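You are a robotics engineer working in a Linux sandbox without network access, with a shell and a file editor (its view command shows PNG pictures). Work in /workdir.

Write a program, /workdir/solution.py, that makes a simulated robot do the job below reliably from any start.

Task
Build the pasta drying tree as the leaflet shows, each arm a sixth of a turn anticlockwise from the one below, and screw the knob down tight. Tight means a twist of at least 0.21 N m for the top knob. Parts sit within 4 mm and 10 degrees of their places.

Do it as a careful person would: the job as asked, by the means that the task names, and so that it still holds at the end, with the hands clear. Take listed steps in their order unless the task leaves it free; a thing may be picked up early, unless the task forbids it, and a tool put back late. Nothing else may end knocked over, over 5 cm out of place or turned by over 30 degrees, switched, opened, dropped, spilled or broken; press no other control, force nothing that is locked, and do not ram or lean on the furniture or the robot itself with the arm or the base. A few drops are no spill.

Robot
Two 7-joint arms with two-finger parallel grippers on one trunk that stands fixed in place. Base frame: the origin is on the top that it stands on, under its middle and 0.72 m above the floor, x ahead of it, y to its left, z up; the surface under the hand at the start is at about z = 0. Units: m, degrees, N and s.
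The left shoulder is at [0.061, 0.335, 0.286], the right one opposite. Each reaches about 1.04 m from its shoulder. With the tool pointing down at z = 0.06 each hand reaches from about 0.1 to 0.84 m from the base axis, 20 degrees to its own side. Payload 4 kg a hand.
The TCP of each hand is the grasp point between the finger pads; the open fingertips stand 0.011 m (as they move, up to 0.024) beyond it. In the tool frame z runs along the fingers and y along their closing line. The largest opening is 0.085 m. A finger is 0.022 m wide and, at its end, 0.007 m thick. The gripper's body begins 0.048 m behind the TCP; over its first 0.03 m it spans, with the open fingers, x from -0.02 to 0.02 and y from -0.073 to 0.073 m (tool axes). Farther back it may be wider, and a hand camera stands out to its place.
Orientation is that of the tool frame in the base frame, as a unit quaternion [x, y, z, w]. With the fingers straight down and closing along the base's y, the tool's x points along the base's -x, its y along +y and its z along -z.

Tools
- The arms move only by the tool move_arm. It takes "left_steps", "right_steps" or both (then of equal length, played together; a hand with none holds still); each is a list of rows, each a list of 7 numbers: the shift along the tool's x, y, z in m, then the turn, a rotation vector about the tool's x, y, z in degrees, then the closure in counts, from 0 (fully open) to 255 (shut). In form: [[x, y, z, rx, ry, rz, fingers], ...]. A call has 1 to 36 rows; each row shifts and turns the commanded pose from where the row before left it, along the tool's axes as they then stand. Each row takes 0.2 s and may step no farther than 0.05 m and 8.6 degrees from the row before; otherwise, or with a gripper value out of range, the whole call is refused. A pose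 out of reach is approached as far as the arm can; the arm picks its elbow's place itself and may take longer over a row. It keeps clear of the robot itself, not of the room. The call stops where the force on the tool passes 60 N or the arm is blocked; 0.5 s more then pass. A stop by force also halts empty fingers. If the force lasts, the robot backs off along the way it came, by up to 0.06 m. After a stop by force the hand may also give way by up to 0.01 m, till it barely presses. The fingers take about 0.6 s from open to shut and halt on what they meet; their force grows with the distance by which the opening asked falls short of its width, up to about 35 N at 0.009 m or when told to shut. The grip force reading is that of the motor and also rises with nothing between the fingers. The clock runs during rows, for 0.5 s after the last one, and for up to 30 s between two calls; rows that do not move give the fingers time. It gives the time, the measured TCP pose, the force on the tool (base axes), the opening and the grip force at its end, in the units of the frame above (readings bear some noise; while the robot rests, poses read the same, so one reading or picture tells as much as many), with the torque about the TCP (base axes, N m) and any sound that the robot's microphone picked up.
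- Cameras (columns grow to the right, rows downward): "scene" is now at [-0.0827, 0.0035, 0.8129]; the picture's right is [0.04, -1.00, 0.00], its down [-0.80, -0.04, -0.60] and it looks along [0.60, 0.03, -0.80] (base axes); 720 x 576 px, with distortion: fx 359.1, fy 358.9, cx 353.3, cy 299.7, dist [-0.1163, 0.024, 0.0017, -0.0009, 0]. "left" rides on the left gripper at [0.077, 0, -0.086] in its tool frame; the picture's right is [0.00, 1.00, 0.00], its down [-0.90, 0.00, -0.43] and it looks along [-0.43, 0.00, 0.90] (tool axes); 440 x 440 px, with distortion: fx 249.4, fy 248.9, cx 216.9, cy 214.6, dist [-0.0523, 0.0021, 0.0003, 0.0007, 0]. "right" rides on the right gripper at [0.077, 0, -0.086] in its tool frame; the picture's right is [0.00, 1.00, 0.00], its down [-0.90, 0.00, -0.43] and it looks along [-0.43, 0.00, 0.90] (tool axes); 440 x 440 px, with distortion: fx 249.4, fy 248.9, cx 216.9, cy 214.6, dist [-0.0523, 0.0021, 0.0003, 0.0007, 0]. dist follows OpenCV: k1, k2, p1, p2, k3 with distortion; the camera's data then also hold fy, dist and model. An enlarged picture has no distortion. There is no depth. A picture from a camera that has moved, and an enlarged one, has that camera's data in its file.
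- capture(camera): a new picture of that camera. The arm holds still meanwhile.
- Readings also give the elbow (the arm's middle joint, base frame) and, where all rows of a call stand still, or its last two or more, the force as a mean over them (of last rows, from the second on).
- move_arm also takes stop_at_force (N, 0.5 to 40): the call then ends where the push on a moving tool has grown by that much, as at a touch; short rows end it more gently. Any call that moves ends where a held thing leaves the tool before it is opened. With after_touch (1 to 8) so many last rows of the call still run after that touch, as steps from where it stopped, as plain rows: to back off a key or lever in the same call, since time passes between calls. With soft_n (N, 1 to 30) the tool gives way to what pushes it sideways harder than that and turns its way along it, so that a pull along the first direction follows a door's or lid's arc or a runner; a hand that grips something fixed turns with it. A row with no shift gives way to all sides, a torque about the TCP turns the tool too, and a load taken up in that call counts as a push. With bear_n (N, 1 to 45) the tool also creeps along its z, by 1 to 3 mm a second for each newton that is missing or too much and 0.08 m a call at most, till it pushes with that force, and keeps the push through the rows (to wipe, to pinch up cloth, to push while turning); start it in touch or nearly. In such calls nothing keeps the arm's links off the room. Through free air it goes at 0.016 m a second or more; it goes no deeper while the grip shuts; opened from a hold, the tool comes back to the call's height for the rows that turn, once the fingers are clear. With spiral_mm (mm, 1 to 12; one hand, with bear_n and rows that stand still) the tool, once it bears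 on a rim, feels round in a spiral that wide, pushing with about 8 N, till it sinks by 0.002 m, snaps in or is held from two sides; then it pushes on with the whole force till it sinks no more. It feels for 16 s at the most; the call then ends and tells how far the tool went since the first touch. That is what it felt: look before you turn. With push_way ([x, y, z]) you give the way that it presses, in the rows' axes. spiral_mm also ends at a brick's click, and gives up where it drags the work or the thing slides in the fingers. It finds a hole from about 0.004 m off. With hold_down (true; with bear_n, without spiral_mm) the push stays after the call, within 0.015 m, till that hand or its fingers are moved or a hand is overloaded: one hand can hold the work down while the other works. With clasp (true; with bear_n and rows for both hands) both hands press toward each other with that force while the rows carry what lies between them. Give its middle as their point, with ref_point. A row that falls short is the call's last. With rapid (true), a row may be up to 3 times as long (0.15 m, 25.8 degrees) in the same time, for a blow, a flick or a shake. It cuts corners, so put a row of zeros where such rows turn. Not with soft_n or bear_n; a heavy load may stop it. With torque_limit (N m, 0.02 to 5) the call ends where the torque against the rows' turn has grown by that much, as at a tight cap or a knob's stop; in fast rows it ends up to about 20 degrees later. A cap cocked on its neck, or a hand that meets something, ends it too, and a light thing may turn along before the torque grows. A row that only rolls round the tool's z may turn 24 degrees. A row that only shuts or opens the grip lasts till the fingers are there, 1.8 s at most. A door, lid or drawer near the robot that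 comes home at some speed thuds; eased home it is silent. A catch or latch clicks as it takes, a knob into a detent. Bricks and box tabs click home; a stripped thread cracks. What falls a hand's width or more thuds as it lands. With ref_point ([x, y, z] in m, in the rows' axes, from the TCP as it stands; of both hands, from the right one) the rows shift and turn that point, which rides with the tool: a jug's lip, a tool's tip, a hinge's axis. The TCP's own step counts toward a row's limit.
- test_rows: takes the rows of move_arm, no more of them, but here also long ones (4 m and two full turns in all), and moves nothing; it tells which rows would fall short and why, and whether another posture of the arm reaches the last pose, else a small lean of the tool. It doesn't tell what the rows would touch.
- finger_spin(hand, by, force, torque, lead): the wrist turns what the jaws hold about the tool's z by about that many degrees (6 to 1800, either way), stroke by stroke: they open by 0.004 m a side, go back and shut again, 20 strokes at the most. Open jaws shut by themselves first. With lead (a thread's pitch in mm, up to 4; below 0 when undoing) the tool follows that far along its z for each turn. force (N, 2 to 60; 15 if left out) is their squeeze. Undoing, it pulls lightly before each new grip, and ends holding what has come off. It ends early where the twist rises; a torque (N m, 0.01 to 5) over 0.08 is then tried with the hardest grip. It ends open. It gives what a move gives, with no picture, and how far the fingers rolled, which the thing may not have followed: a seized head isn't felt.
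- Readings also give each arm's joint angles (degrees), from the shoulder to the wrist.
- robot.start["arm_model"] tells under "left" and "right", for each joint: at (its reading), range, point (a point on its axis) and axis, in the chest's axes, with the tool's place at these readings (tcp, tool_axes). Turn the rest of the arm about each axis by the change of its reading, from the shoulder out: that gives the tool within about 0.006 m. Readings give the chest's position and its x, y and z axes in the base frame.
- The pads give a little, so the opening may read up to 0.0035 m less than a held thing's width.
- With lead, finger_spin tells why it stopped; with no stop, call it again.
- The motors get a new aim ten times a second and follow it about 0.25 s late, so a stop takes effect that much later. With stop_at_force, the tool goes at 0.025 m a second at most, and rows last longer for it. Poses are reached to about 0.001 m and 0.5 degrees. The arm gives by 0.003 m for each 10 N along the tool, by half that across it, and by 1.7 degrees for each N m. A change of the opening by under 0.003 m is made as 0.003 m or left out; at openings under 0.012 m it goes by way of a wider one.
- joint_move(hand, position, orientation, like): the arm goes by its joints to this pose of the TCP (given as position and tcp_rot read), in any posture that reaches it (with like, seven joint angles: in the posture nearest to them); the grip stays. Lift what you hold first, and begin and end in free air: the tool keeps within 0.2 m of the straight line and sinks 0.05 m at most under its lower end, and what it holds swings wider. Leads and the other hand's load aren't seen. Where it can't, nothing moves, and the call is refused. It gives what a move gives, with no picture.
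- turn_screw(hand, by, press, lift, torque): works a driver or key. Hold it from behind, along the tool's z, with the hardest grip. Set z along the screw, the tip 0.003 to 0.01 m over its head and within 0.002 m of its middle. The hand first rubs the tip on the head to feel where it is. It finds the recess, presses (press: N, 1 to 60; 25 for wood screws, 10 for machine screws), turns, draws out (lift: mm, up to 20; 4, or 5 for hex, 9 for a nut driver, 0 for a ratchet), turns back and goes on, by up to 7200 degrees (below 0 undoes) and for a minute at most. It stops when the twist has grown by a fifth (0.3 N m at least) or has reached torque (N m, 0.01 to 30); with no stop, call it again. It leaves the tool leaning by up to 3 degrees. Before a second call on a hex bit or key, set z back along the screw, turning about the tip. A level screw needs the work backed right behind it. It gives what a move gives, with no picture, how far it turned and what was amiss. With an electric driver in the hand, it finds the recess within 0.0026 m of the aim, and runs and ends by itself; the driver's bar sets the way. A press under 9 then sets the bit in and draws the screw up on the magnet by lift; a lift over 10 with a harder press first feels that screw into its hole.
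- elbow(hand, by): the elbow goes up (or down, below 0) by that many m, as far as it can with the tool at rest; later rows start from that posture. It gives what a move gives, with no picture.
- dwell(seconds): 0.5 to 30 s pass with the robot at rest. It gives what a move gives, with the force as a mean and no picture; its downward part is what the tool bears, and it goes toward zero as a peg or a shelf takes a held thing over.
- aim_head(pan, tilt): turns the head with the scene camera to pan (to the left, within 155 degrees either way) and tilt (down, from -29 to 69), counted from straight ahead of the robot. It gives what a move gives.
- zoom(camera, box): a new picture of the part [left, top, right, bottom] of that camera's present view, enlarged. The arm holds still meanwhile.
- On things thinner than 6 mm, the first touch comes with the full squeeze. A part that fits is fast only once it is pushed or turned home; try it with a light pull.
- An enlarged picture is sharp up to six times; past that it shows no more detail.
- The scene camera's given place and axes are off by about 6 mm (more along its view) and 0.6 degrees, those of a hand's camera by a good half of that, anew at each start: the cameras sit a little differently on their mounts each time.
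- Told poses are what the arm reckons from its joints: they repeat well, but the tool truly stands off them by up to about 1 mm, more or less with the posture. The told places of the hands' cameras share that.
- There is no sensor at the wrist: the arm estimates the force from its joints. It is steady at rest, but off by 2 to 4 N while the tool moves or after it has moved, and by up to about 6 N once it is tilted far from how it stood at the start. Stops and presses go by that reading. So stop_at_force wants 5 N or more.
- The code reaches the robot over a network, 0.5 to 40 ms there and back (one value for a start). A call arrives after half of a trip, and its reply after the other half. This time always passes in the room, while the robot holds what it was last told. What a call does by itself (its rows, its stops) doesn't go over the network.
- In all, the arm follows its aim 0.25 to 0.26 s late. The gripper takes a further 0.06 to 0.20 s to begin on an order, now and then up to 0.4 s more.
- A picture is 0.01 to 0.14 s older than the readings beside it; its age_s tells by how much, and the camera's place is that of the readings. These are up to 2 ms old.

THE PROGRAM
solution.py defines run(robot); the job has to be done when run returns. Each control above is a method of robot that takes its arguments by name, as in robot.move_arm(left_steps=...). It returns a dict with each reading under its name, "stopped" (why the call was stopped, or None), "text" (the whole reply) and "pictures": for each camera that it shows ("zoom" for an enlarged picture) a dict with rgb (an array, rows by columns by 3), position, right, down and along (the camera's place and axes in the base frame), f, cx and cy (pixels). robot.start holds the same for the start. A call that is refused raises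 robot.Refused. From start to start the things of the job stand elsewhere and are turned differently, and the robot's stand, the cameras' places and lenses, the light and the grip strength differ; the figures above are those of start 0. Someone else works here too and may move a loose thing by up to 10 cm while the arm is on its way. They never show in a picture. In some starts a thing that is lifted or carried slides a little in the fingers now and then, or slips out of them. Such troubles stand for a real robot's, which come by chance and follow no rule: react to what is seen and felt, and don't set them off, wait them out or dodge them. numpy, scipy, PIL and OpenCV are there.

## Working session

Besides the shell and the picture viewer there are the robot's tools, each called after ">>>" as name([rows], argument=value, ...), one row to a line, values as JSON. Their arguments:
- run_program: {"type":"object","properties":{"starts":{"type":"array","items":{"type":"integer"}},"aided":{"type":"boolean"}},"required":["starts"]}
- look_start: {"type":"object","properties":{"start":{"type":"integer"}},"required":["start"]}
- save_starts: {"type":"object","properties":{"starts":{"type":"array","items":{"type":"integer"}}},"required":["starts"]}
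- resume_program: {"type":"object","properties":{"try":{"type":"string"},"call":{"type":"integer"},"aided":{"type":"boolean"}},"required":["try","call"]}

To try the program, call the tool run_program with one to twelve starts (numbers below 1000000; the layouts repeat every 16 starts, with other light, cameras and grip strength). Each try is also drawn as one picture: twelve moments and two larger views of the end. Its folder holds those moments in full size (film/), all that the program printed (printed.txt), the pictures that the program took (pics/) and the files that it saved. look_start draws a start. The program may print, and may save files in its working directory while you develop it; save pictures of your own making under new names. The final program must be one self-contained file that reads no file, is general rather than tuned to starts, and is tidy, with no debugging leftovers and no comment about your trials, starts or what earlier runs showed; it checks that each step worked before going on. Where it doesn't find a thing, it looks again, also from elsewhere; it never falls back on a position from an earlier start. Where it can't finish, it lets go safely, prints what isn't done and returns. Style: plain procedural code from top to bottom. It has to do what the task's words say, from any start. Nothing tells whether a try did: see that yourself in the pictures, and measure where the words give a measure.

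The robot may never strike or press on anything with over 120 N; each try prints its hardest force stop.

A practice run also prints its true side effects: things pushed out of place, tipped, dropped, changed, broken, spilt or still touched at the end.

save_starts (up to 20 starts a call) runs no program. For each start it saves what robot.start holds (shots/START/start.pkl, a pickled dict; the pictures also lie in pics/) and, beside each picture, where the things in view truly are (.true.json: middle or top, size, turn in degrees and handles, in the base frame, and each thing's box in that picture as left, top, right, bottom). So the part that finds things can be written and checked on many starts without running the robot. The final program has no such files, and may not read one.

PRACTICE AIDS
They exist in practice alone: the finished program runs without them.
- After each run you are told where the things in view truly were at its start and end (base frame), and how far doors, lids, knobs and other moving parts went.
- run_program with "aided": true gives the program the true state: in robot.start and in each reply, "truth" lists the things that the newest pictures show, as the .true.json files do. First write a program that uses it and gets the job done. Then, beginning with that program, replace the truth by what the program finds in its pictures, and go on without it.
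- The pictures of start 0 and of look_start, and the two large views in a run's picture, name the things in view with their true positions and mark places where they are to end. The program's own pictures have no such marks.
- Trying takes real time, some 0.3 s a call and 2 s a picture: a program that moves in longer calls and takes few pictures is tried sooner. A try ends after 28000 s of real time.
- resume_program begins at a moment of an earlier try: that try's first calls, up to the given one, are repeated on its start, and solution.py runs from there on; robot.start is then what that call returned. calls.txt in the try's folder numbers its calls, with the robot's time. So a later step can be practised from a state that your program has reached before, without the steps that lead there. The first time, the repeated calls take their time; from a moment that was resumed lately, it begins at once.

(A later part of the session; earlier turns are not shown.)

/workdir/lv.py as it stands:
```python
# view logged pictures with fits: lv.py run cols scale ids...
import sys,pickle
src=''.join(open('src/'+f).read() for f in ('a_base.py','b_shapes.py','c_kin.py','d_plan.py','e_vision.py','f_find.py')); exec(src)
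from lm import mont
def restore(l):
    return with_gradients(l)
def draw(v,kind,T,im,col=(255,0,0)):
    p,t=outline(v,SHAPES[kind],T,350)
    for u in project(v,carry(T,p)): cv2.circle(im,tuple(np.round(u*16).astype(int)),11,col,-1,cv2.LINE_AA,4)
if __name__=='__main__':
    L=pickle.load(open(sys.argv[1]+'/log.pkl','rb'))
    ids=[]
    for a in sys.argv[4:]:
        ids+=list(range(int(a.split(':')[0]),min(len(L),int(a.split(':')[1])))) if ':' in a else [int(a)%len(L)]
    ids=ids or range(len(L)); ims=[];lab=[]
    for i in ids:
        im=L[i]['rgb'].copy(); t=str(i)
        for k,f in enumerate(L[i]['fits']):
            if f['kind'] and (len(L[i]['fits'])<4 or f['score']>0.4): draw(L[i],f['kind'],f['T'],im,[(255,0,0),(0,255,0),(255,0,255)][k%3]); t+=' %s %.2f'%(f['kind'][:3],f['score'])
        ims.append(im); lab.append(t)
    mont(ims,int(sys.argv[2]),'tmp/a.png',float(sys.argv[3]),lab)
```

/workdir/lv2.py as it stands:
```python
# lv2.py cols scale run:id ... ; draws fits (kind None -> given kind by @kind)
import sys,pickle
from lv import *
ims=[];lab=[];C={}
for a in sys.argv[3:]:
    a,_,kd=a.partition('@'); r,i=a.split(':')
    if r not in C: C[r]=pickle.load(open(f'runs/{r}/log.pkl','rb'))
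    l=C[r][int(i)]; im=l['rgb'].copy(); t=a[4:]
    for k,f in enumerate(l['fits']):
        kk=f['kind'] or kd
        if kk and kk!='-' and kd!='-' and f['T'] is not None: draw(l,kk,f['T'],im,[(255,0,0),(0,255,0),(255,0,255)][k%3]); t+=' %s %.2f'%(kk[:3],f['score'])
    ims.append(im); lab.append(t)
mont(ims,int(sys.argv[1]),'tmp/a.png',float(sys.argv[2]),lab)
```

>>> run_program(starts=[48,50,52,56], aided=true)

```text
start 48: the program ran to its end; ended at 809 s after 771 calls; force stops 0; side effects: none; picture: runs/020_start48/film.png
truly, at the start (base frame, m): pasta tree foot middle [0.594, 0.147, 0.027], turned 100.0 degrees; wooden column middle [0.504, 0.311, 0.023], turned 90.0 degrees; hex spindle middle [0.5, 0.38, 0.022], turned 90.0 degrees; drying arm middle [0.599, -0.334, 0.007], turned 1.0 degrees; spacer ring middle [0.623, 0.541, 0.012], turned -74.0 degrees; drying arm middle [0.515, -0.255, 0.015], turned -3.0 degrees; spacer ring middle [0.564, 0.53, 0.015], turned 104.0 degrees; drying arm middle [0.551, -0.214, 0.015], turned 177.0 degrees; spacer ring middle [0.621, 0.424, 0.015], turned 35.0 degrees; drying arm middle [0.52, -0.169, 0.015], turned -3.0 degrees; spacer ring middle [0.374, 0.413, 0.015], turned 180.0 degrees; drying arm middle [0.556, -0.128, 0.015], turned 177.0 degrees; spacer ring middle [0.544, 0.467, 0.015], turned -136.0 degrees; drying arm middle [0.525, -0.083, 0.015], turned -3.0 degrees; top knob middle [0.627, 0.487, 0.027], turned 71.0 degrees; arm board middle [0.536, -0.191, 0.004], turned 87.0 degrees
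truly, at the end (base frame, m):

start 50: the program ran to its end; ended at 613 s after 591 calls; force stops 0; side effects: none; picture: runs/020_start50/film.png
truly, at the start (base frame, m): pasta tree foot middle [0.52, 0.158, 0.027], turned 89.0 degrees; wooden column middle [0.53, 0.346, 0.023], turned 90.0 degrees; hex spindle middle [0.525, 0.415, 0.022], turned 90.0 degrees; drying arm middle [0.564, -0.3, 0.015], turned -180.0 degrees; spacer ring middle [0.656, 0.507, 0.015], turned -152.0 degrees; drying arm middle [0.53, -0.257, 0.015], turned 0.0 degrees; spacer ring middle [0.666, 0.566, 0.012], turned 141.0 degrees; drying arm middle [0.564, -0.214, 0.015], turned -180.0 degrees; spacer ring middle [0.369, 0.579, 0.007], turned 55.0 degrees; drying arm middle [0.53, -0.171, 0.015], turned 0.0 degrees; spacer ring middle [0.658, 0.305, 0.012], turned -93.0 degrees; drying arm middle [0.564, -0.128, 0.015], turned -180.0 degrees; spacer ring middle [0.534, 0.301, 0.011], turned 23.0 degrees; drying arm middle [0.53, -0.085, 0.015], turned 0.0 degrees; top knob middle [0.563, 0.587, 0.019], turned -112.0 degrees; arm board middle [0.547, -0.192, 0.004], turned 90.0 degrees
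truly, at the end (base frame, m):

start 52: the program ran to its end; ended at 813 s after 739 calls; force stops 0; side effects: pt column on the floor; picture: runs/020_start52/film.png
truly, at the start (base frame, m): pasta tree foot middle [0.475, 0.113, 0.027], turned 103.0 degrees; wooden column middle [0.484, 0.307, 0.023], turned 92.0 degrees; hex spindle middle [0.477, 0.376, 0.022], turned 92.0 degrees; drying arm middle [0.487, -0.369, 0.015], turned 176.0 degrees; spacer ring middle [0.366, 0.243, 0.007], turned 109.0 degrees; drying arm middle [0.456, -0.323, 0.015], turned -4.0 degrees; spacer ring middle [0.598, 0.44, 0.015], turned 35.0 degrees; drying arm middle [0.493, -0.283, 0.015], turned 176.0 degrees; spacer ring middle [0.614, 0.531, 0.012], turned 32.0 degrees; drying arm middle [0.462, -0.238, 0.015], turned -4.0 degrees; spacer ring middle [0.62, 0.273, 0.011], turned 60.0 degrees; drying arm middle [0.499, -0.197, 0.015], turned 176.0 degrees; spacer ring middle [0.598, 0.321, 0.015], turned 118.0 degrees; drying arm middle [0.468, -0.152, 0.015], turned -4.0 degrees; top knob middle [0.419, 0.491, 0.027], turned -64.0 degrees; spindle board middle [0.476, 0.401, 0.012], turned 92.0 degrees
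truly, at the end (base frame, m): pasta tree foot middle [0.475, 0.113, 0.027], turned 103.0 degrees; wooden column middle [0.918, -0.058, -0.705], turned 115.0 degrees; hex spindle middle [0.407, 0.274, 0.014], turned 38.0 degrees; drying arm middle [0.487, -0.369, 0.015], turned 176.0 degrees; spacer ring middle [0.525, -0.163, 0.015], turned 122.0 degrees; drying arm middle [0.456, -0.323, 0.015], turned -4.0 degrees; spacer ring middle [0.345, -0.009, 0.007], turned -82.0 degrees; drying arm middle [0.493, -0.283, 0.015], turned 176.0 degrees; spacer ring middle [0.614, 0.532, 0.012], turned 29.0 degrees; drying arm middle [0.306, 0.081, 0.007], turned 94.0 degrees; spacer ring middle [0.308, -0.044, 0.007], turned -126.0 degrees; drying arm middle [0.498, -0.208, 0.015], turned -176.0 degrees; spacer ring middle [0.056, 0.248, 0.007], turned -166.0 degrees; drying arm middle [0.425, -0.082, 0.007], turned 179.0 degrees; top knob middle [0.313, -0.079, 0.019], turned -137.0 degrees; pasta tree leaflet middle [0.197, 0.002, 0.133], turned 90.0 degrees

start 56: the program ran to its end; ended at 877 s after 835 calls; force stops 0; side effects: pt column was dropped, not set down; pt spindle was dropped, not set down; picture: runs/020_start56/film.png
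truly, at the start (base frame, m): pasta tree foot middle [0.534, 0.076, 0.027], turned 20.0 degrees; wooden column middle [0.489, 0.313, 0.023], turned 90.0 degrees; hex spindle middle [0.484, 0.382, 0.022], turned 90.0 degrees; drying arm middle [0.564, -0.377, 0.01], turned -10.0 degrees; spacer ring middle [0.337, 0.387, 0.012], turned -77.0 degrees; drying arm middle [0.45, -0.291, 0.015], turned -1.0 degrees; spacer ring middle [0.585, 0.246, 0.007], turned 119.0 degrees; drying arm middle [0.485, -0.249, 0.015], turned 179.0 degrees; spacer ring middle [0.417, 0.436, 0.015], turned 158.0 degrees; drying arm middle [0.452, -0.205, 0.015], turned -1.0 degrees; spacer ring middle [0.631, 0.413, 0.012], turned 109.0 degrees; drying arm middle [0.487, -0.163, 0.015], turned 179.0 degrees; spacer ring middle [0.567, 0.536, 0.015], turned -92.0 degrees; drying arm middle [0.454, -0.12, 0.015], turned -1.0 degrees; top knob middle [0.363, 0.532, 0.027], turned -70.0 degrees; arm board middle [0.468, -0.227, 0.004], turned 89.0 degrees
truly, at the end (base frame, m): pasta tree foot middle [0.59, 0.093, 0.027], turned 21.0 degrees; wooden column middle [0.298, 0.095, 0.015], turned 4.0 degrees; hex spindle middle [0.421, -0.078, 0.01], turned -101.0 degrees; drying arm middle [0.564, -0.377, 0.01], turned -10.0 degrees; spacer ring middle [0.4, 0.156, 0.007], turned -100.0 degrees; drying arm middle [0.45, -0.292, 0.015], turned -1.0 degrees; spacer ring middle [0.486, 0.079, 0.007], turned 63.0 degrees; drying arm middle [0.485, -0.249, 0.015], turned 179.0 degrees; spacer ring middle [0.52, -0.04, 0.012], turned 32.0 degrees; drying arm middle [0.452, -0.206, 0.015], turned -1.0 degrees; spacer ring middle [0.319, 0.163, 0.012], turned -171.0 degrees; drying arm middle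 [0.431, -0.049, 0.011], turned 160.0 degrees; spacer ring middle [0.567, 0.536, 0.015], turned -92.0 degrees; drying arm middle [0.424, 0.045, 0.011], turned -58.0 degrees; top knob middle [0.38, 0.371, 0.027], turned -126.0 degrees; pasta tree leaflet middle [0.197, -0.011, 0.133], turned 94.0 degrees
```

```bash
cd /workdir && for s in 48 50 52 56; do echo == $s; grep -E 'DROP|FAIL|STOP' runs/020_start$s/trace.txt | sed 's/DROP //;s/  */ /g' | cut -c1-110; done
```

```text
== 48
[78 67] column [-0.05 -0.11 0.12] moved 0.03 1 z 0.022 found 9.000 # 54
[103 95] spindle [-0.13 0.24 0.3 ] moved 0.09 1 z 0.01 found 0.003 # 68
[145 146] knob [-0.01 -0.14 0.12] moved 0.11 1 z 0.023 found 0.001 # 93
[173 168] arm [ 0.01 -0.2 0.11] moved 0.05 1 z 0.015 found 0.002 # 111
[204 201] ring [ 0.02 -0.03 0.3 ] moved 0.04 1 z 0.007 found 0.000 # 130
[237 238] column [-0.08 -0.09 0.12] moved 0.02 1 z 0.016 found 9.000 # 149
[265 266] spindle [-0.1 -0.17 0.2 ] moved 0.06 1 z 0.01 found 9.000 # 166
[295 306] knob [-0.02 0.2 0.12] moved 0.03 1 z 0.023 found 0.001 # 183
[323 336] arm [-0.15 -0.27 0.4 ] moved 0.04 1 z 0.007 found 0.001 # 199
[353 366] ring [0.06 0.14 0.12] moved 0.08 1 z 0.007 found 0.001 # 217
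[378 399] arm [ 0.05 -0.24 0.11] LOST
[420 440] ring [-0.04 -0.12 0.2 ] moved 0.18 1 z 0.015 found 0.002 # 257
[454 467] arm [ 0.05 -0.24 0.11] moved 0.02 1 z 0.015 found 0.001 # 280
[478 508] ring [ 0.11 -0.21 0.11] LOST
[511 530] arm [ 0.05 -0.22 0.11] moved 0.00 1 z 0.015 found 0.002 # 314
[535 565] ring [ 0.11 -0.21 0.11] LOST
[559 585] arm [ 0.04 -0.22 0.11] LOST
[584 607] ring [0.03 0.36 0.11] LOST
[620 626] arm [ 0.01 -0.27 0.1 ] moved 0.01 1 z 0.015 found 0.002 # 378
[653 672] ring [0.04 0.01 0.3 ] moved 0.00 1 z 0.033 found 0.001 # 396
[683 704] arm [-0.12 -0.13 0.4 ] moved 0.06 1 z 0.026 found 0.166 # 414
[713 738] ring [0.08 0.02 0.12] moved 0.03 1 z 0.033 found 0.001 # 432
[742 768] arm [ 0.01 -0.27 0.11] moved 0.01 1 z 0.015 found 0.001 # 451
[771 801] ring [-0.03 0.04 0.2 ] moved 0.02 1 z 0.008 found 0.003 # 468
== 50
[91 86] column [0.01 0.28 0.12] moved 0.03 1 z 0.023 found 0.012 # 64
[91 86] FAIL spindle no spindle is within reach
[124 119] knob [-0.02 0.11 0.12] moved 0.02 1 z 0.015 found 9.000 # 83
[150 139] arm [ 0.01 -0.21 0.11] moved 0.03 1 z 0.015 found 0.000 # 99
[153 150] FAIL ring the ring lies otherwise than it seemed
[153 150] FAIL column no column is within reach
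[162 155] FAIL spindle no spindle is within reach
[200 190] arm [-0.05 -0.3 0.3 ] moved 0.10 2 z 0.015 found 0.000 # 132
[233 228] ring [0.03 0.08 0.3 ] moved 0.13 2 z 0.012 found 0.001 # 151
[261 252] arm [-0.04 -0.28 0.12] moved 0.02 1 z 0.02 found 0.001 # 168
[289 283] ring [-0.1 0.01 0.4 ] moved 0.03 1 z 0.007 found 0.001 # 185
[317 312] arm [ 0.08 -0.06 0.2 ] moved 0.04 1 z 0.021 found 0.001 # 201
[343 342] ring [-0.13 -0.2 0.12] LOST
[377 386] arm [0.01 0.13 0.2 ] LOST
[401 406] ring [ 0.05 -0.03 0.3 ] LOST
[434 445] arm [-0.06 -0.09 0.4 ] LOST
[460 472] ring [-0.1 -0.02 0.2 ] LOST
[487 497] arm [-0.15 0.05 0.2 ] LOST
[515 526] ring [ 0.08 -0.17 0.2 ] LOST
[543 560] arm [-0.09 0.12 0.3 ] LOST
[543 560] FAIL arm no arm is within reach
[590 613] ring [ 0.08 -0.17 0.1 ] LOST
== 52
[87 86] column [0. 0.04 0.2 ] moved 0.48 1 z -0.705 found 9.000 # 59
[115 114] spindle [-0.06 0.2 0.12] moved 0.01 1 z 0.014 found 0.001 # 73
[146 140] knob [0.02 0.18 0.12] moved 0.04 1 z 0.023 found 0.002 # 93
[178 171] arm [-0. -0.25 0.2 ] moved 0.01 1 z 0.015 found 0.002 # 113
[209 209] ring [-0.01 -0.13 0.12] moved 0.02 1 z 0.007 found 0.001 # 131
[213 224] FAIL spindle the spindle lies otherwise than it seemed
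[245 258] knob [-0.09 -0.16 0.12] moved 0.07 1 z 0.019 found 9.000 # 149
[277 285] arm [-0.14 -0.25 0.2 ] moved 0.06 2 z 0.017 found 0.001 # 170
[319 335] ring [ 0.05 -0.23 0.2 ] moved 0.00 1 z 0.015 found 0.000 # 193
[358 371] arm [-0.06 -0.26 0.3 ] moved 0.06 3 z 0.018 found 0.001 # 220
[395 411] ring [-0.02 0.07 0.2 ] moved 0.04 1 z 0.033 found 0.001 # 246
[430 451] arm [-0.05 -0.17 0.2 ] moved 0.01 1 z 0.018 found 0.003 # 268
[469 487] ring [-0.07 -0.06 0.3 ] moved 0.00 1 z 0.007 found 0.001 # 295
[475 512] FAIL arm the fingers ran into something at the arm
[521 553] ring [-0.1 -0.2 0.12] moved 0.00 1 z 0.015 found 0.001 # 327
[549 592] arm [-0.13 -0.2 0.4 ] moved 0.04 2 z 0.015 found 0.002 # 341
[601 653] ring [-0.03 0.14 0.4 ] moved 0.39 1 z 0.007 found 0.001 # 372
[604 668] FAIL arm the arm lies otherwise than it seemed
[609 679] FAIL ring the ring is not where it was
[653 717] arm [-0.06 -0.09 0.4 ] moved 0.06 2 z 0.007 found 0.001 # 403
[677 752] ring [ 0.05 -0.23 0.11] LOST
[700 773] arm [-0.05 -0.15 0.1 ] LOST
[737 799] ring [-0.13 -0.08 0.3 ] moved 0.00 1 z 0.007 found 0.001 # 452
== 56
[83 75] column [-0. 0.02 0.2 ] moved 0.18 1 z 0.015 found 9.000 # 57
[115 100] spindle [ 0.06 -0.09 0.2 ] moved 0.06 1 z 0.01 found 0.002 # 77
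[141 133] knob [-0.05 0.05 0.3 ] moved 0.00 1 z 0.019 found 9.000 # 90
[172 162] arm [0.02 0.04 0.12] moved 0.03 1 z 0.011 found 0.001 # 106
[204 190] ring [ 0.03 -0.01 0.4 ] moved 0.08 1 z 0.012 found 0.311 # 126
[252 255] spindle [ 0.08 -0.05 0.4 ] moved 0.18 1 z 0.01 found 0.001 # 159
[281 283] knob [-0.1 0.28 0.3 ] moved 0.00 1 z 0.027 found 0.000 # 177
[308 310] arm [-0.1 -0.15 0.12] moved 0.04 1 z 0.007 found 0.000 # 193
[350 351] ring [0.02 0.2 0.12] moved 0.22 1 z 0.012 found 0.223 # 220
[378 379] arm [-0.09 -0.11 0.1 ] moved 0.00 1 z 0.007 found 0.001 # 237
[429 439] ring [0.04 0.04 0.3 ] moved 0.15 1 z 0.007 found 0.002 # 269
[454 474] arm [-0.09 -0.11 0.1 ] LOST
[487 499] ring [-0.1 -0.06 0.3 ] moved 0.02 1 z 0.007 found 0.001 # 301
[521 537] arm [-0.09 -0.11 0.1 ] moved 0.01 1 z 0.007 found 0.000 # 319
[559 572] ring [-0.02 -0.18 0.3 ] moved 0.08 1 z 0.015 found 0.001 # 343
[611 636] arm [ 0.05 -0.24 0.4 ] moved 0.10 1 z 0.015 found 0.001 # 379
[646 666] ring [0.03 0.14 0.4 ] moved 0.04 1 z 0.008 found 0.003 # 401
[672 702] arm [-0.05 -0.04 0.3 ] LOST
[720 746] ring [-0.05 -0.01 0.2 ] moved 0.17 1 z 0.012 found 0.121 # 447
[762 794] arm [-0.05 -0.03 0.4 ] moved 0.11 1 z 0.011 found 0.001 # 475
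[794 824] ring [0. 0.02 0.12] moved 0.04 1 z 0.007 found 0.255 # 494
[798 839] FAIL arm the arm lies otherwise than it seemed
[835 868] ring [-0.07 0.05 0.4 ] moved 0.02 1 z 0.007 found 0.002 # 517
```

```bash
cd /workdir && f(){ awk -F'[][ ]' -v a=$2 -v b=$3 '$2>=a && $2<=b' runs/020_start$1/trace.txt | grep -v SOUND | cut -c1-100; echo; }; f 48 70 78; f 48 228 237; f 48 256 265; f 50 115 124; f 52 236 245; f 56 75 83; f 56 133 141; f 50 325 343
```

```text
[70 67] hover right [ 0.46 -0.03  0.  ]
[72 67] identify #47 0.49 column [470.7 -78.9  24.3] lean 94.5 head -163.7
[73 67] identify #48 0.30 column [461.2   8.8  15.1] lean 83.6 head -12.5
[74 67] identify #49 0.00 None 
[75 67] identify #50 0.00 None 
[76 67] identify #51 0.00 None 
[77 67] identify #52 0.69 arm [ 627.4 -132.7   15. ] lean 0.0 head 176.7
[78 67] identify #53 0.68 arm [452.7 -94.8  15. ] lean 0.0 head 0.7
[78 67] DROP column [-0.05 -0.11  0.12] moved 0.03 1 z 0.022 found 9.000 # 54

[229 238] hover right [ 0.44 -0.01  0.  ]
[231 238] identify #142 0.47 column [435.3 -53.3  16. ] lean 90.5 head 178.0
[232 238] identify #143 0.00 None 
[233 238] identify #144 0.00 None 
[234 238] identify #145 0.00 None 
[235 238] identify #146 0.00 None 
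[236 238] identify #147 0.65 arm [ 506.6 -108.8   22. ] lean 90.1 head 53.0
[237 238] identify #148 0.80 ring [518.6  43.1   7. ] lean 0.0 head -58.5
[237 238] DROP column [-0.08 -0.09  0.12] moved 0.02 1 z 0.016 found 9.000 # 149

[258 266] hover right [ 0.35 -0.05  0.  ]
[260 266] identify #160 0.74 column [436.2 -53.1  16. ] lean 90.5 head 178.1
[261 266] identify #161 0.37 arm [ 342.8 -107.1    7. ] lean 0.0 head 87.8
[262 266] identify #162 0.27 arm [ 345.7 -104.8   14.6] lean 81.9 head 92.0
[263 266] identify #163 0.33 arm [345.5  28.6  15.1] lean 80.8 head -87.4
[264 266] identify #164 0.00 None 
[265 266] identify #165 0.34 spindle [ 625.9 -478.6   13.1] lean 92.3 head -85.4
[265 266] DROP spindle [-0.1  -0.17  0.2 ] moved 0.06 1 z 0.01 found 9.000 # 166

[121 119] hover left [0.51 0.26 0.  ]
[123 119] identify #81 0.74 ring [534.  298.7   7. ] lean 0.0 head 8.0
[124 119] identify #82 0.33 ring [499.9 250.2  13.3] lean 39.8 head -139.0
[124 119] DROP knob [-0.02  0.11  0.12] moved 0.02 1 z 0.015 found 9.000 # 83

[238 258] hover right [ 0.31 -0.08  0.  ]
[240 258] identify #143 0.00 None 
[241 258] identify #144 0.00 None 
[242 258] identify #145 0.61 ring [464.6 -79.7   7. ] lean 0.0 head 8.8
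[243 258] identify #146 0.28 ring [433.6 180.3  38.6] lean 45.6 head 136.7
[244 258] identify #147 0.44 knob [ 17.7 -47.    5. ] lean 23.6 head 102.7
[245 258] identify #148 0.00 None 
[245 258] DROP knob [-0.09 -0.16  0.12] moved 0.07 1 z 0.019 found 9.000 # 149

[76 70] identify #51 0.00 None 
[77 70] identify #52 0.00 None 
[78 70] identify #53 0.00 None 
[80 75] hover left [0.48 0.11 0.  ]
[82 75] identify #55 0.00 None 
[83 75] identify #56 0.00 None 
[83 75] DROP column [-0.    0.02  0.2 ] moved 0.18 1 z 0.015 found 9.000 # 57

[139 133] hover left [0.42 0.14 0.  ]
[141 133] identify #89 0.00 None 
[141 133] DROP knob [-0.05  0.05  0.3 ] moved 0.00 1 z 0.019 found 9.000 # 90

[340 342] hover right [ 0.39 -0.08  0.  ]
[343 342] DROP ring [-0.13 -0.2   0.12] LOST
```

```bash
cd /workdir && python3 lv2.py 4 0.75 020_start48:47 020_start48:142 020_start48:161 020_start50:82 020_start52:142 020_start56:54 020_start56:88 020_start50:204 020_start50:65 020_start50:100 020_start52:300 020_start48:413
```

```text
(no output)
```

View /workdir/tmp/a.png

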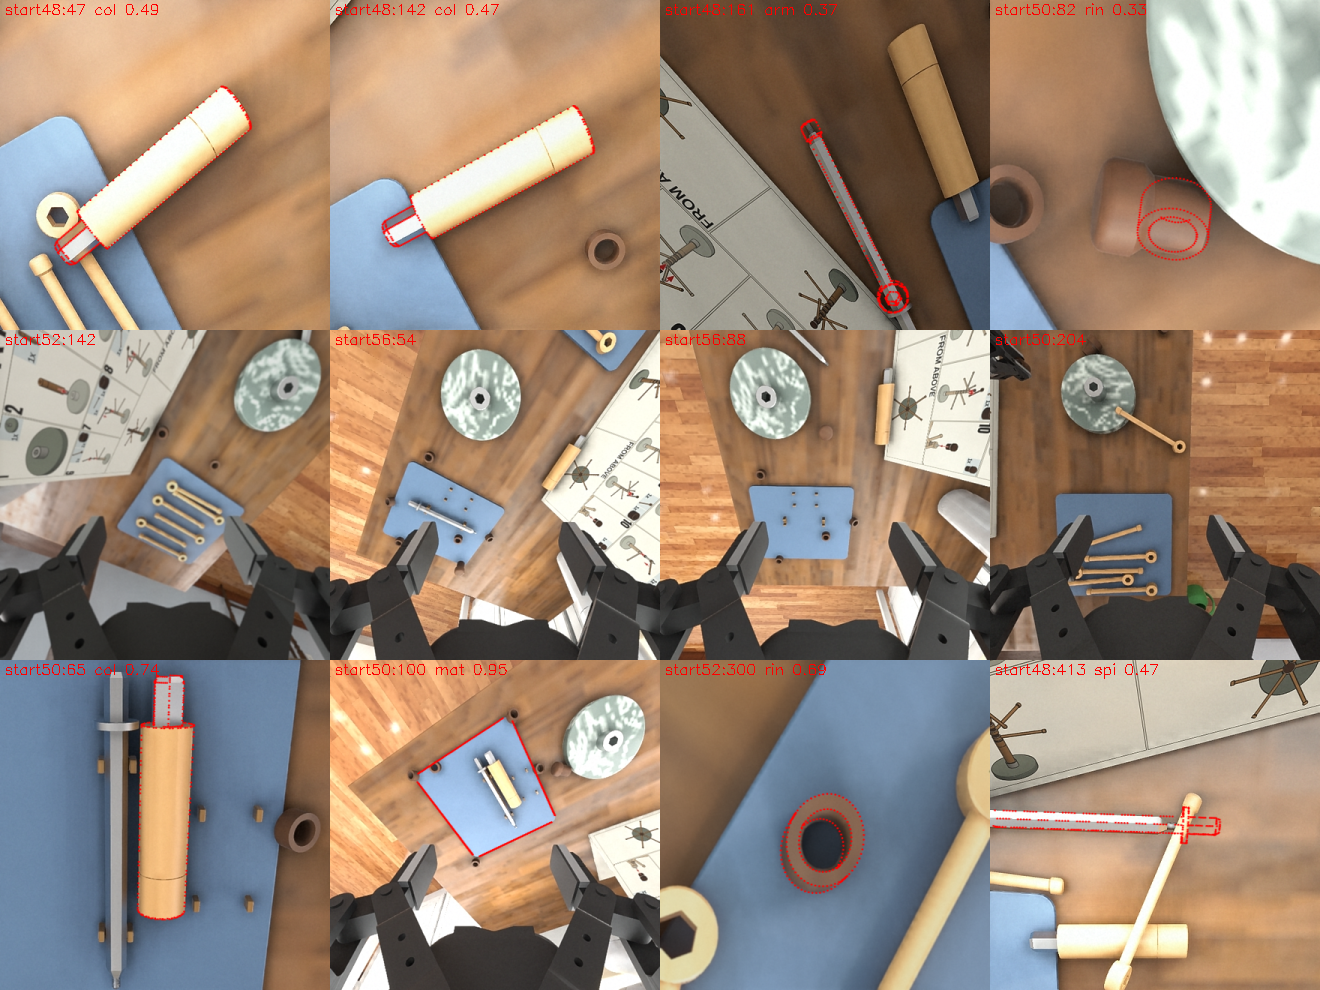

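```bash
cd /workdir && ls && wc -l src/*.py && cat build.sh && cat src/a_base.py src/b_shapes.py
```

```text
build.sh
chk.py
fake.py
grid.py
lm.py
lv.py
lv2.py
meas.py
mont.py
off.py
pics
rep.py
runs
shots
slides.py
solution.py
src
start0
tmp
    87 src/a_base.py
   113 src/b_shapes.py
   141 src/c_kin.py
    60 src/d0.py
   287 src/d_plan.py
    52 src/dev.py
    44 src/dev2.py
    13 src/e1.py
    56 src/e2.py
    20 src/e3.py
    45 src/e4.py
    22 src/e5.py
     9 src/e6.py
    19 src/e7.py
    16 src/e8.py
    52 src/e9.py
   183 src/e_vision.py
   352 src/f_find.py
   470 src/g_job.py
   186 src/h_top.py
    53 src/k0.py
    78 src/v0.py
  2358 total
#!/bin/bash
cd /workdir; cat src/a_base.py src/b_shapes.py src/c_kin.py src/d_plan.py src/e_vision.py src/f_find.py src/g_job.py src/h_top.py "$@" > solution.py
"""Builds the pasta drying tree: column, spindle, six arms with spacer rings between them, knob.

Poses are 4 x 4 matrices in the base frame. Lengths are in m and angles in degrees, but for the
outlines of parts and hands, which are in mm. A part's z is its axis, upward in the finished tree;
its x points to a corner of its hexagon, which on a drying arm is the way of the rod.
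"""
import cv2
import numpy as np
from numpy.linalg import inv, norm
from scipy.optimize import least_squares
from scipy.spatial.distance import cdist
from scipy.spatial.transform import Rotation

X, Y, Z = np.eye(3)
HANDS = ("left", "right")
OTHER = {"left": "right", "right": "left"}

now = {}      # the robot and its latest readings
arms = {}     # for each hand: its arm's geometry, its camera, its grip and what it holds
world = {}    # the mats, the leaflet, the foot, the loose parts and the parts built in
dice = np.random.default_rng(0)


class Setback(Exception):
    """A step did not work and has to be tried afresh."""


# ---------------------------------------------------------------- geometry

def unit(v):
    return v / np.maximum(norm(v, axis=-1, keepdims=True), 1e-12)


def wrap(angle, period=360):
    return (angle + period / 2) % period - period / 2


def grid(*values):
    """All combinations of the values, as one flat array for each."""
    return [v.ravel() for v in np.meshgrid(*values, indexing="ij")]


def pose(rotation=np.eye(3), place=(0, 0, 0)):
    rotation, place = np.asarray(rotation, float), np.asarray(place, float)
    T = np.zeros(np.broadcast_shapes(rotation.shape[:-2], place.shape[:-1]) + (4, 4))
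    T[..., :3, :3], T[..., :3, 3], T[..., 3, 3] = rotation, place, 1
    return T


def shift(x=0.0, y=0.0, z=0.0):
    return pose(place=np.stack(np.broadcast_arrays(x, y, z), -1))


def turn(axis, angle):
    a = np.radians(np.asarray(angle, float))[..., None, None]
    K = np.cross(np.eye(3), axis)
    return pose(np.eye(3) + np.sin(a) * K + (1 - np.cos(a)) * (K @ K))


def nudge(x):
    """The pose for a shift x[:3] and a rotation vector x[3:] in radians."""
    return pose(Rotation.from_rotvec(x[3:]).as_matrix(), x[:3])


def carry(T, points):
    return points @ np.swapaxes(T[..., :3, :3], -1, -2) + T[..., None, :3, 3]


def heading(T):
    return np.degrees(np.arctan2(T[..., 1, 0], T[..., 0, 0]))


def apart(A, B):
    """The distance and the angle between two poses."""
    angle = np.degrees(Rotation.from_matrix(A[:3, :3].T @ B[:3, :3]).magnitude())
    return norm(A[:3, 3] - B[:3, 3]), angle


def upright(place, angle):
    return pose(place=place) @ turn(Z, angle)


def pointing(azimuth, tilt):
    """The tool tilted from straight down toward an azimuth; at a positive tilt its camera is on top."""
    return turn(Z, azimuth) @ turn(Y, -np.asarray(tilt, float)) @ turn(X, 180)


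# ---------------------------------------------------------------- the shapes of the parts

def lathe(profile, sides=60, at=np.eye(4)):
    """A round or hexagonal surface from (radius, height) pairs; a profile that runs down is a hole.

    The first and the last stretch of the profile only give the faces that adjoin the surface.
    Each sample of its edges has a point, a direction and the normals of the two faces there.
    """
    r, z = np.array(profile, float).T / 1000
    half = np.pi / sides
    a = np.arange(sides) * 2 * half
    to_corner = np.stack([np.cos(a), np.sin(a), 0 * a], 1) / (np.cos(half) if sides == 6 else 1)
    to_face = np.stack([np.cos(a + half), np.sin(a + half), 0 * a], 1)
    corner = r[:, None, None] * to_corner + z[:, None, None] * Z
    normal = unit(np.diff(z)[:, None, None] * to_face - np.diff(r)[:, None, None] * Z)
    lines = [(corner[i], np.roll(corner[i], -1, 0), normal[i - 1], normal[i]) for i in range(1, len(r) - 1)]
    lines += [(corner[i], corner[i + 1], np.roll(normal[i], 1, 0), normal[i])
              for i in range(1, len(r) - 2) if z[i] != z[i + 1]]
    samples = []
    for p, q, one, two in lines:
        length = norm(q[0] - p[0])
        count = max(1, round(length / (0.0012 if length < 0.03 else 0.0024)))
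        samples += [np.stack([p + (k + 0.5) / count * (q - p), unit(q - p), one, two]) for k in range(count)]
    edges = np.concatenate(samples, 1) @ at[:3, :3].T
    edges[0] += at[:3, 3]
    hole = z[-1] < z[0]
    order = slice(-2, 0, -1) if hole else slice(1, -1)
    return dict(edges=edges, r=r[order], z=z[order], sides=sides, back=inv(at), hole=hole)


def wires(lines, pitch):
    """A shape of straight edges that always show, from the ends of each."""
    samples = []
    for p, q in np.array(lines, float):
        points = np.linspace(p, q, int(norm(q - p) / pitch) + 2) / 1000
        samples.append(np.stack(np.broadcast_arrays(points, unit(q - p), Z, -Z)))
    return [dict(edges=np.concatenate(samples, 1), r=[0], z=[0], sides=0, back=np.eye(4), hole=False)]


def hex_hole(radius, top, bottom, through=False):
    return lathe([(radius + 1, top), (radius, top), (radius, bottom), (radius + 1 if through else 0, bottom)], 6)


def hex_peg(radius):
    return dict(lathe([(0, -26), (radius - 1.3, -26), (radius, -23), (radius, 0), (radius + 1, 0)], 6), peg=True)


def spindle_shaft(start):
    return lathe([(6, start - 1), (6, start), (6, 158.3), (2.8, 166), (0, 166)], 6)


THREAD = lathe([(0, 166), (2.85, 166), (2.85, 174), (2.1, 175), (0, 175)], 18)
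KNOB_CAP = [(11 + 5 * np.cos(a), 33 + 5 * np.sin(a)) for a in np.radians(np.arange(0, 91, 18))]
SHAPES = {
    "mat": wires([[(x, -115, 7), (x, 115, 7)] for x in (-140, 140)] + [[(-125, y, 7), (125, y, 7)] for y in (-130, 130)], 3),
    "foot": [lathe([(20, -27.5), (19, -27.5), (19, -0.8), (18.2, 0), (0, 0)]), hex_hole(8.25, 0, -27)],
    "column": [lathe([(0, 0), (15, 0), (15, 114.2), (14.2, 115), (0, 115)]), hex_peg(8), hex_hole(6.25, 115, 88)],
    "spindle": [lathe([(0, 0), (13, 0), (13, 4), (0, 4)]), hex_peg(6), spindle_shaft(4), THREAD],
    "tip": [spindle_shaft(145), THREAD],
    "arm": [lathe([(0, -7), (13.2, -7), (14, -6.2), (14, 6.2), (13.2, 7), (0, 7)]), hex_hole(6.35, 7, -7, True),
            lathe([(5, 12), (5, 13), (5, 147.5), (6.8, 149), (6.8, 157.5), (6.4, 158.9), (5.5, 159.7), (4.3, 160),
                   (0, 160)], 30, turn(Y, 90))],
    "ring": [lathe([(0, -7), (12.5, -7), (12.5, 7), (0, 7)]), lathe([(9, 7), (8.5, 7), (8.5, -7), (9, -7)], 48)],
    "knob": [lathe([(0, 0), (12.5, 0), (12.5, 24), (16, 24)] + KNOB_CAP + [(0, 38)]),
             lathe([(0, 20), (7.7, 20), (7.7, 0), (9, 0)], 48)],
}
WIDTH = {"column": 0.030, "spindle": 0.012, "arm": 0.028, "ring": 0.025, "knob": 0.032}
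SOCKET_TOP = 0.053    # the height of the foot's socket, where the column's shoulder rests
STEPS = ([("column", 0.0), ("spindle", 0.115)]
         + [("ring" if k % 2 else "arm", 0.126 + 0.014 * k) for k in range(11)]
         + [("knob", 0.273)])    # the leaflet's order, with each part's height over the socket


def inside(shape, points):
    solid = np.zeros(points.shape[:-1], bool)
    for s in shape:
        x, y, z = np.moveaxis(carry(s["back"], points), -1, 0)
        r = np.maximum(abs(y), abs(y) / 2 + 0.866 * abs(x)) if s["sides"] == 6 else np.hypot(x, y)
        skin = -1e-4 if s["hole"] else 1e-4
        within = (r < np.interp(z, s["z"], s["r"]) - skin) & (z > s["z"][0] + skin) & (z < s["z"][-1] - skin)
        solid = solid & ~within if s["hole"] else solid | within
    return solid


def balls(points, radius):
    points = np.reshape(points, (-1, 3))
    return np.column_stack([points, np.broadcast_to(radius, len(points))])


def chain(start, end, radius, pitch):
    count = int(norm(np.subtract(end, start)) / pitch) + 2
    return balls(np.linspace(start, end, count), radius)


def hoop(radius, height, thickness, count):
    a = np.arange(count) * 2 * np.pi / count
    return balls(np.stack([radius * np.cos(a), radius * np.sin(a), height + 0 * a], 1), thickness)


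BULK = {    # each part as balls (x, y, z, radius), for keeping clear of it
    "foot": np.vstack([hoop(0.068, -0.041, 0.0135, 32), hoop(0.008, -0.01, 0.013, 6)]),
    "column": np.vstack([chain(0.008 * Z, 0.107 * Z, 0.016, 0.012), chain(-0.02 * Z, 0 * Z, 0.009, 0.01)]),
    "spindle": np.vstack([chain(-0.021 * Z, 0.169 * Z, 0.0072, 0.007), hoop(0.009, 0.002, 0.0045, 8)]),
    "arm": np.vstack([hoop(0.007, 0, 0.008, 6), chain(0.018 * X, 0.154 * X, 0.0065, 0.009)]),
    "ring": hoop(0.006, 0, 0.0078, 8),
    "knob": np.vstack([chain(0.009 * Z, 0.02 * Z, 0.0135, 0.01), hoop(0.008, 0.031, 0.0088, 8)]),
}


def bulk(kind, T):
    return balls(carry(T, BULK[kind][:, :3]), BULK[kind][:, 3])
```

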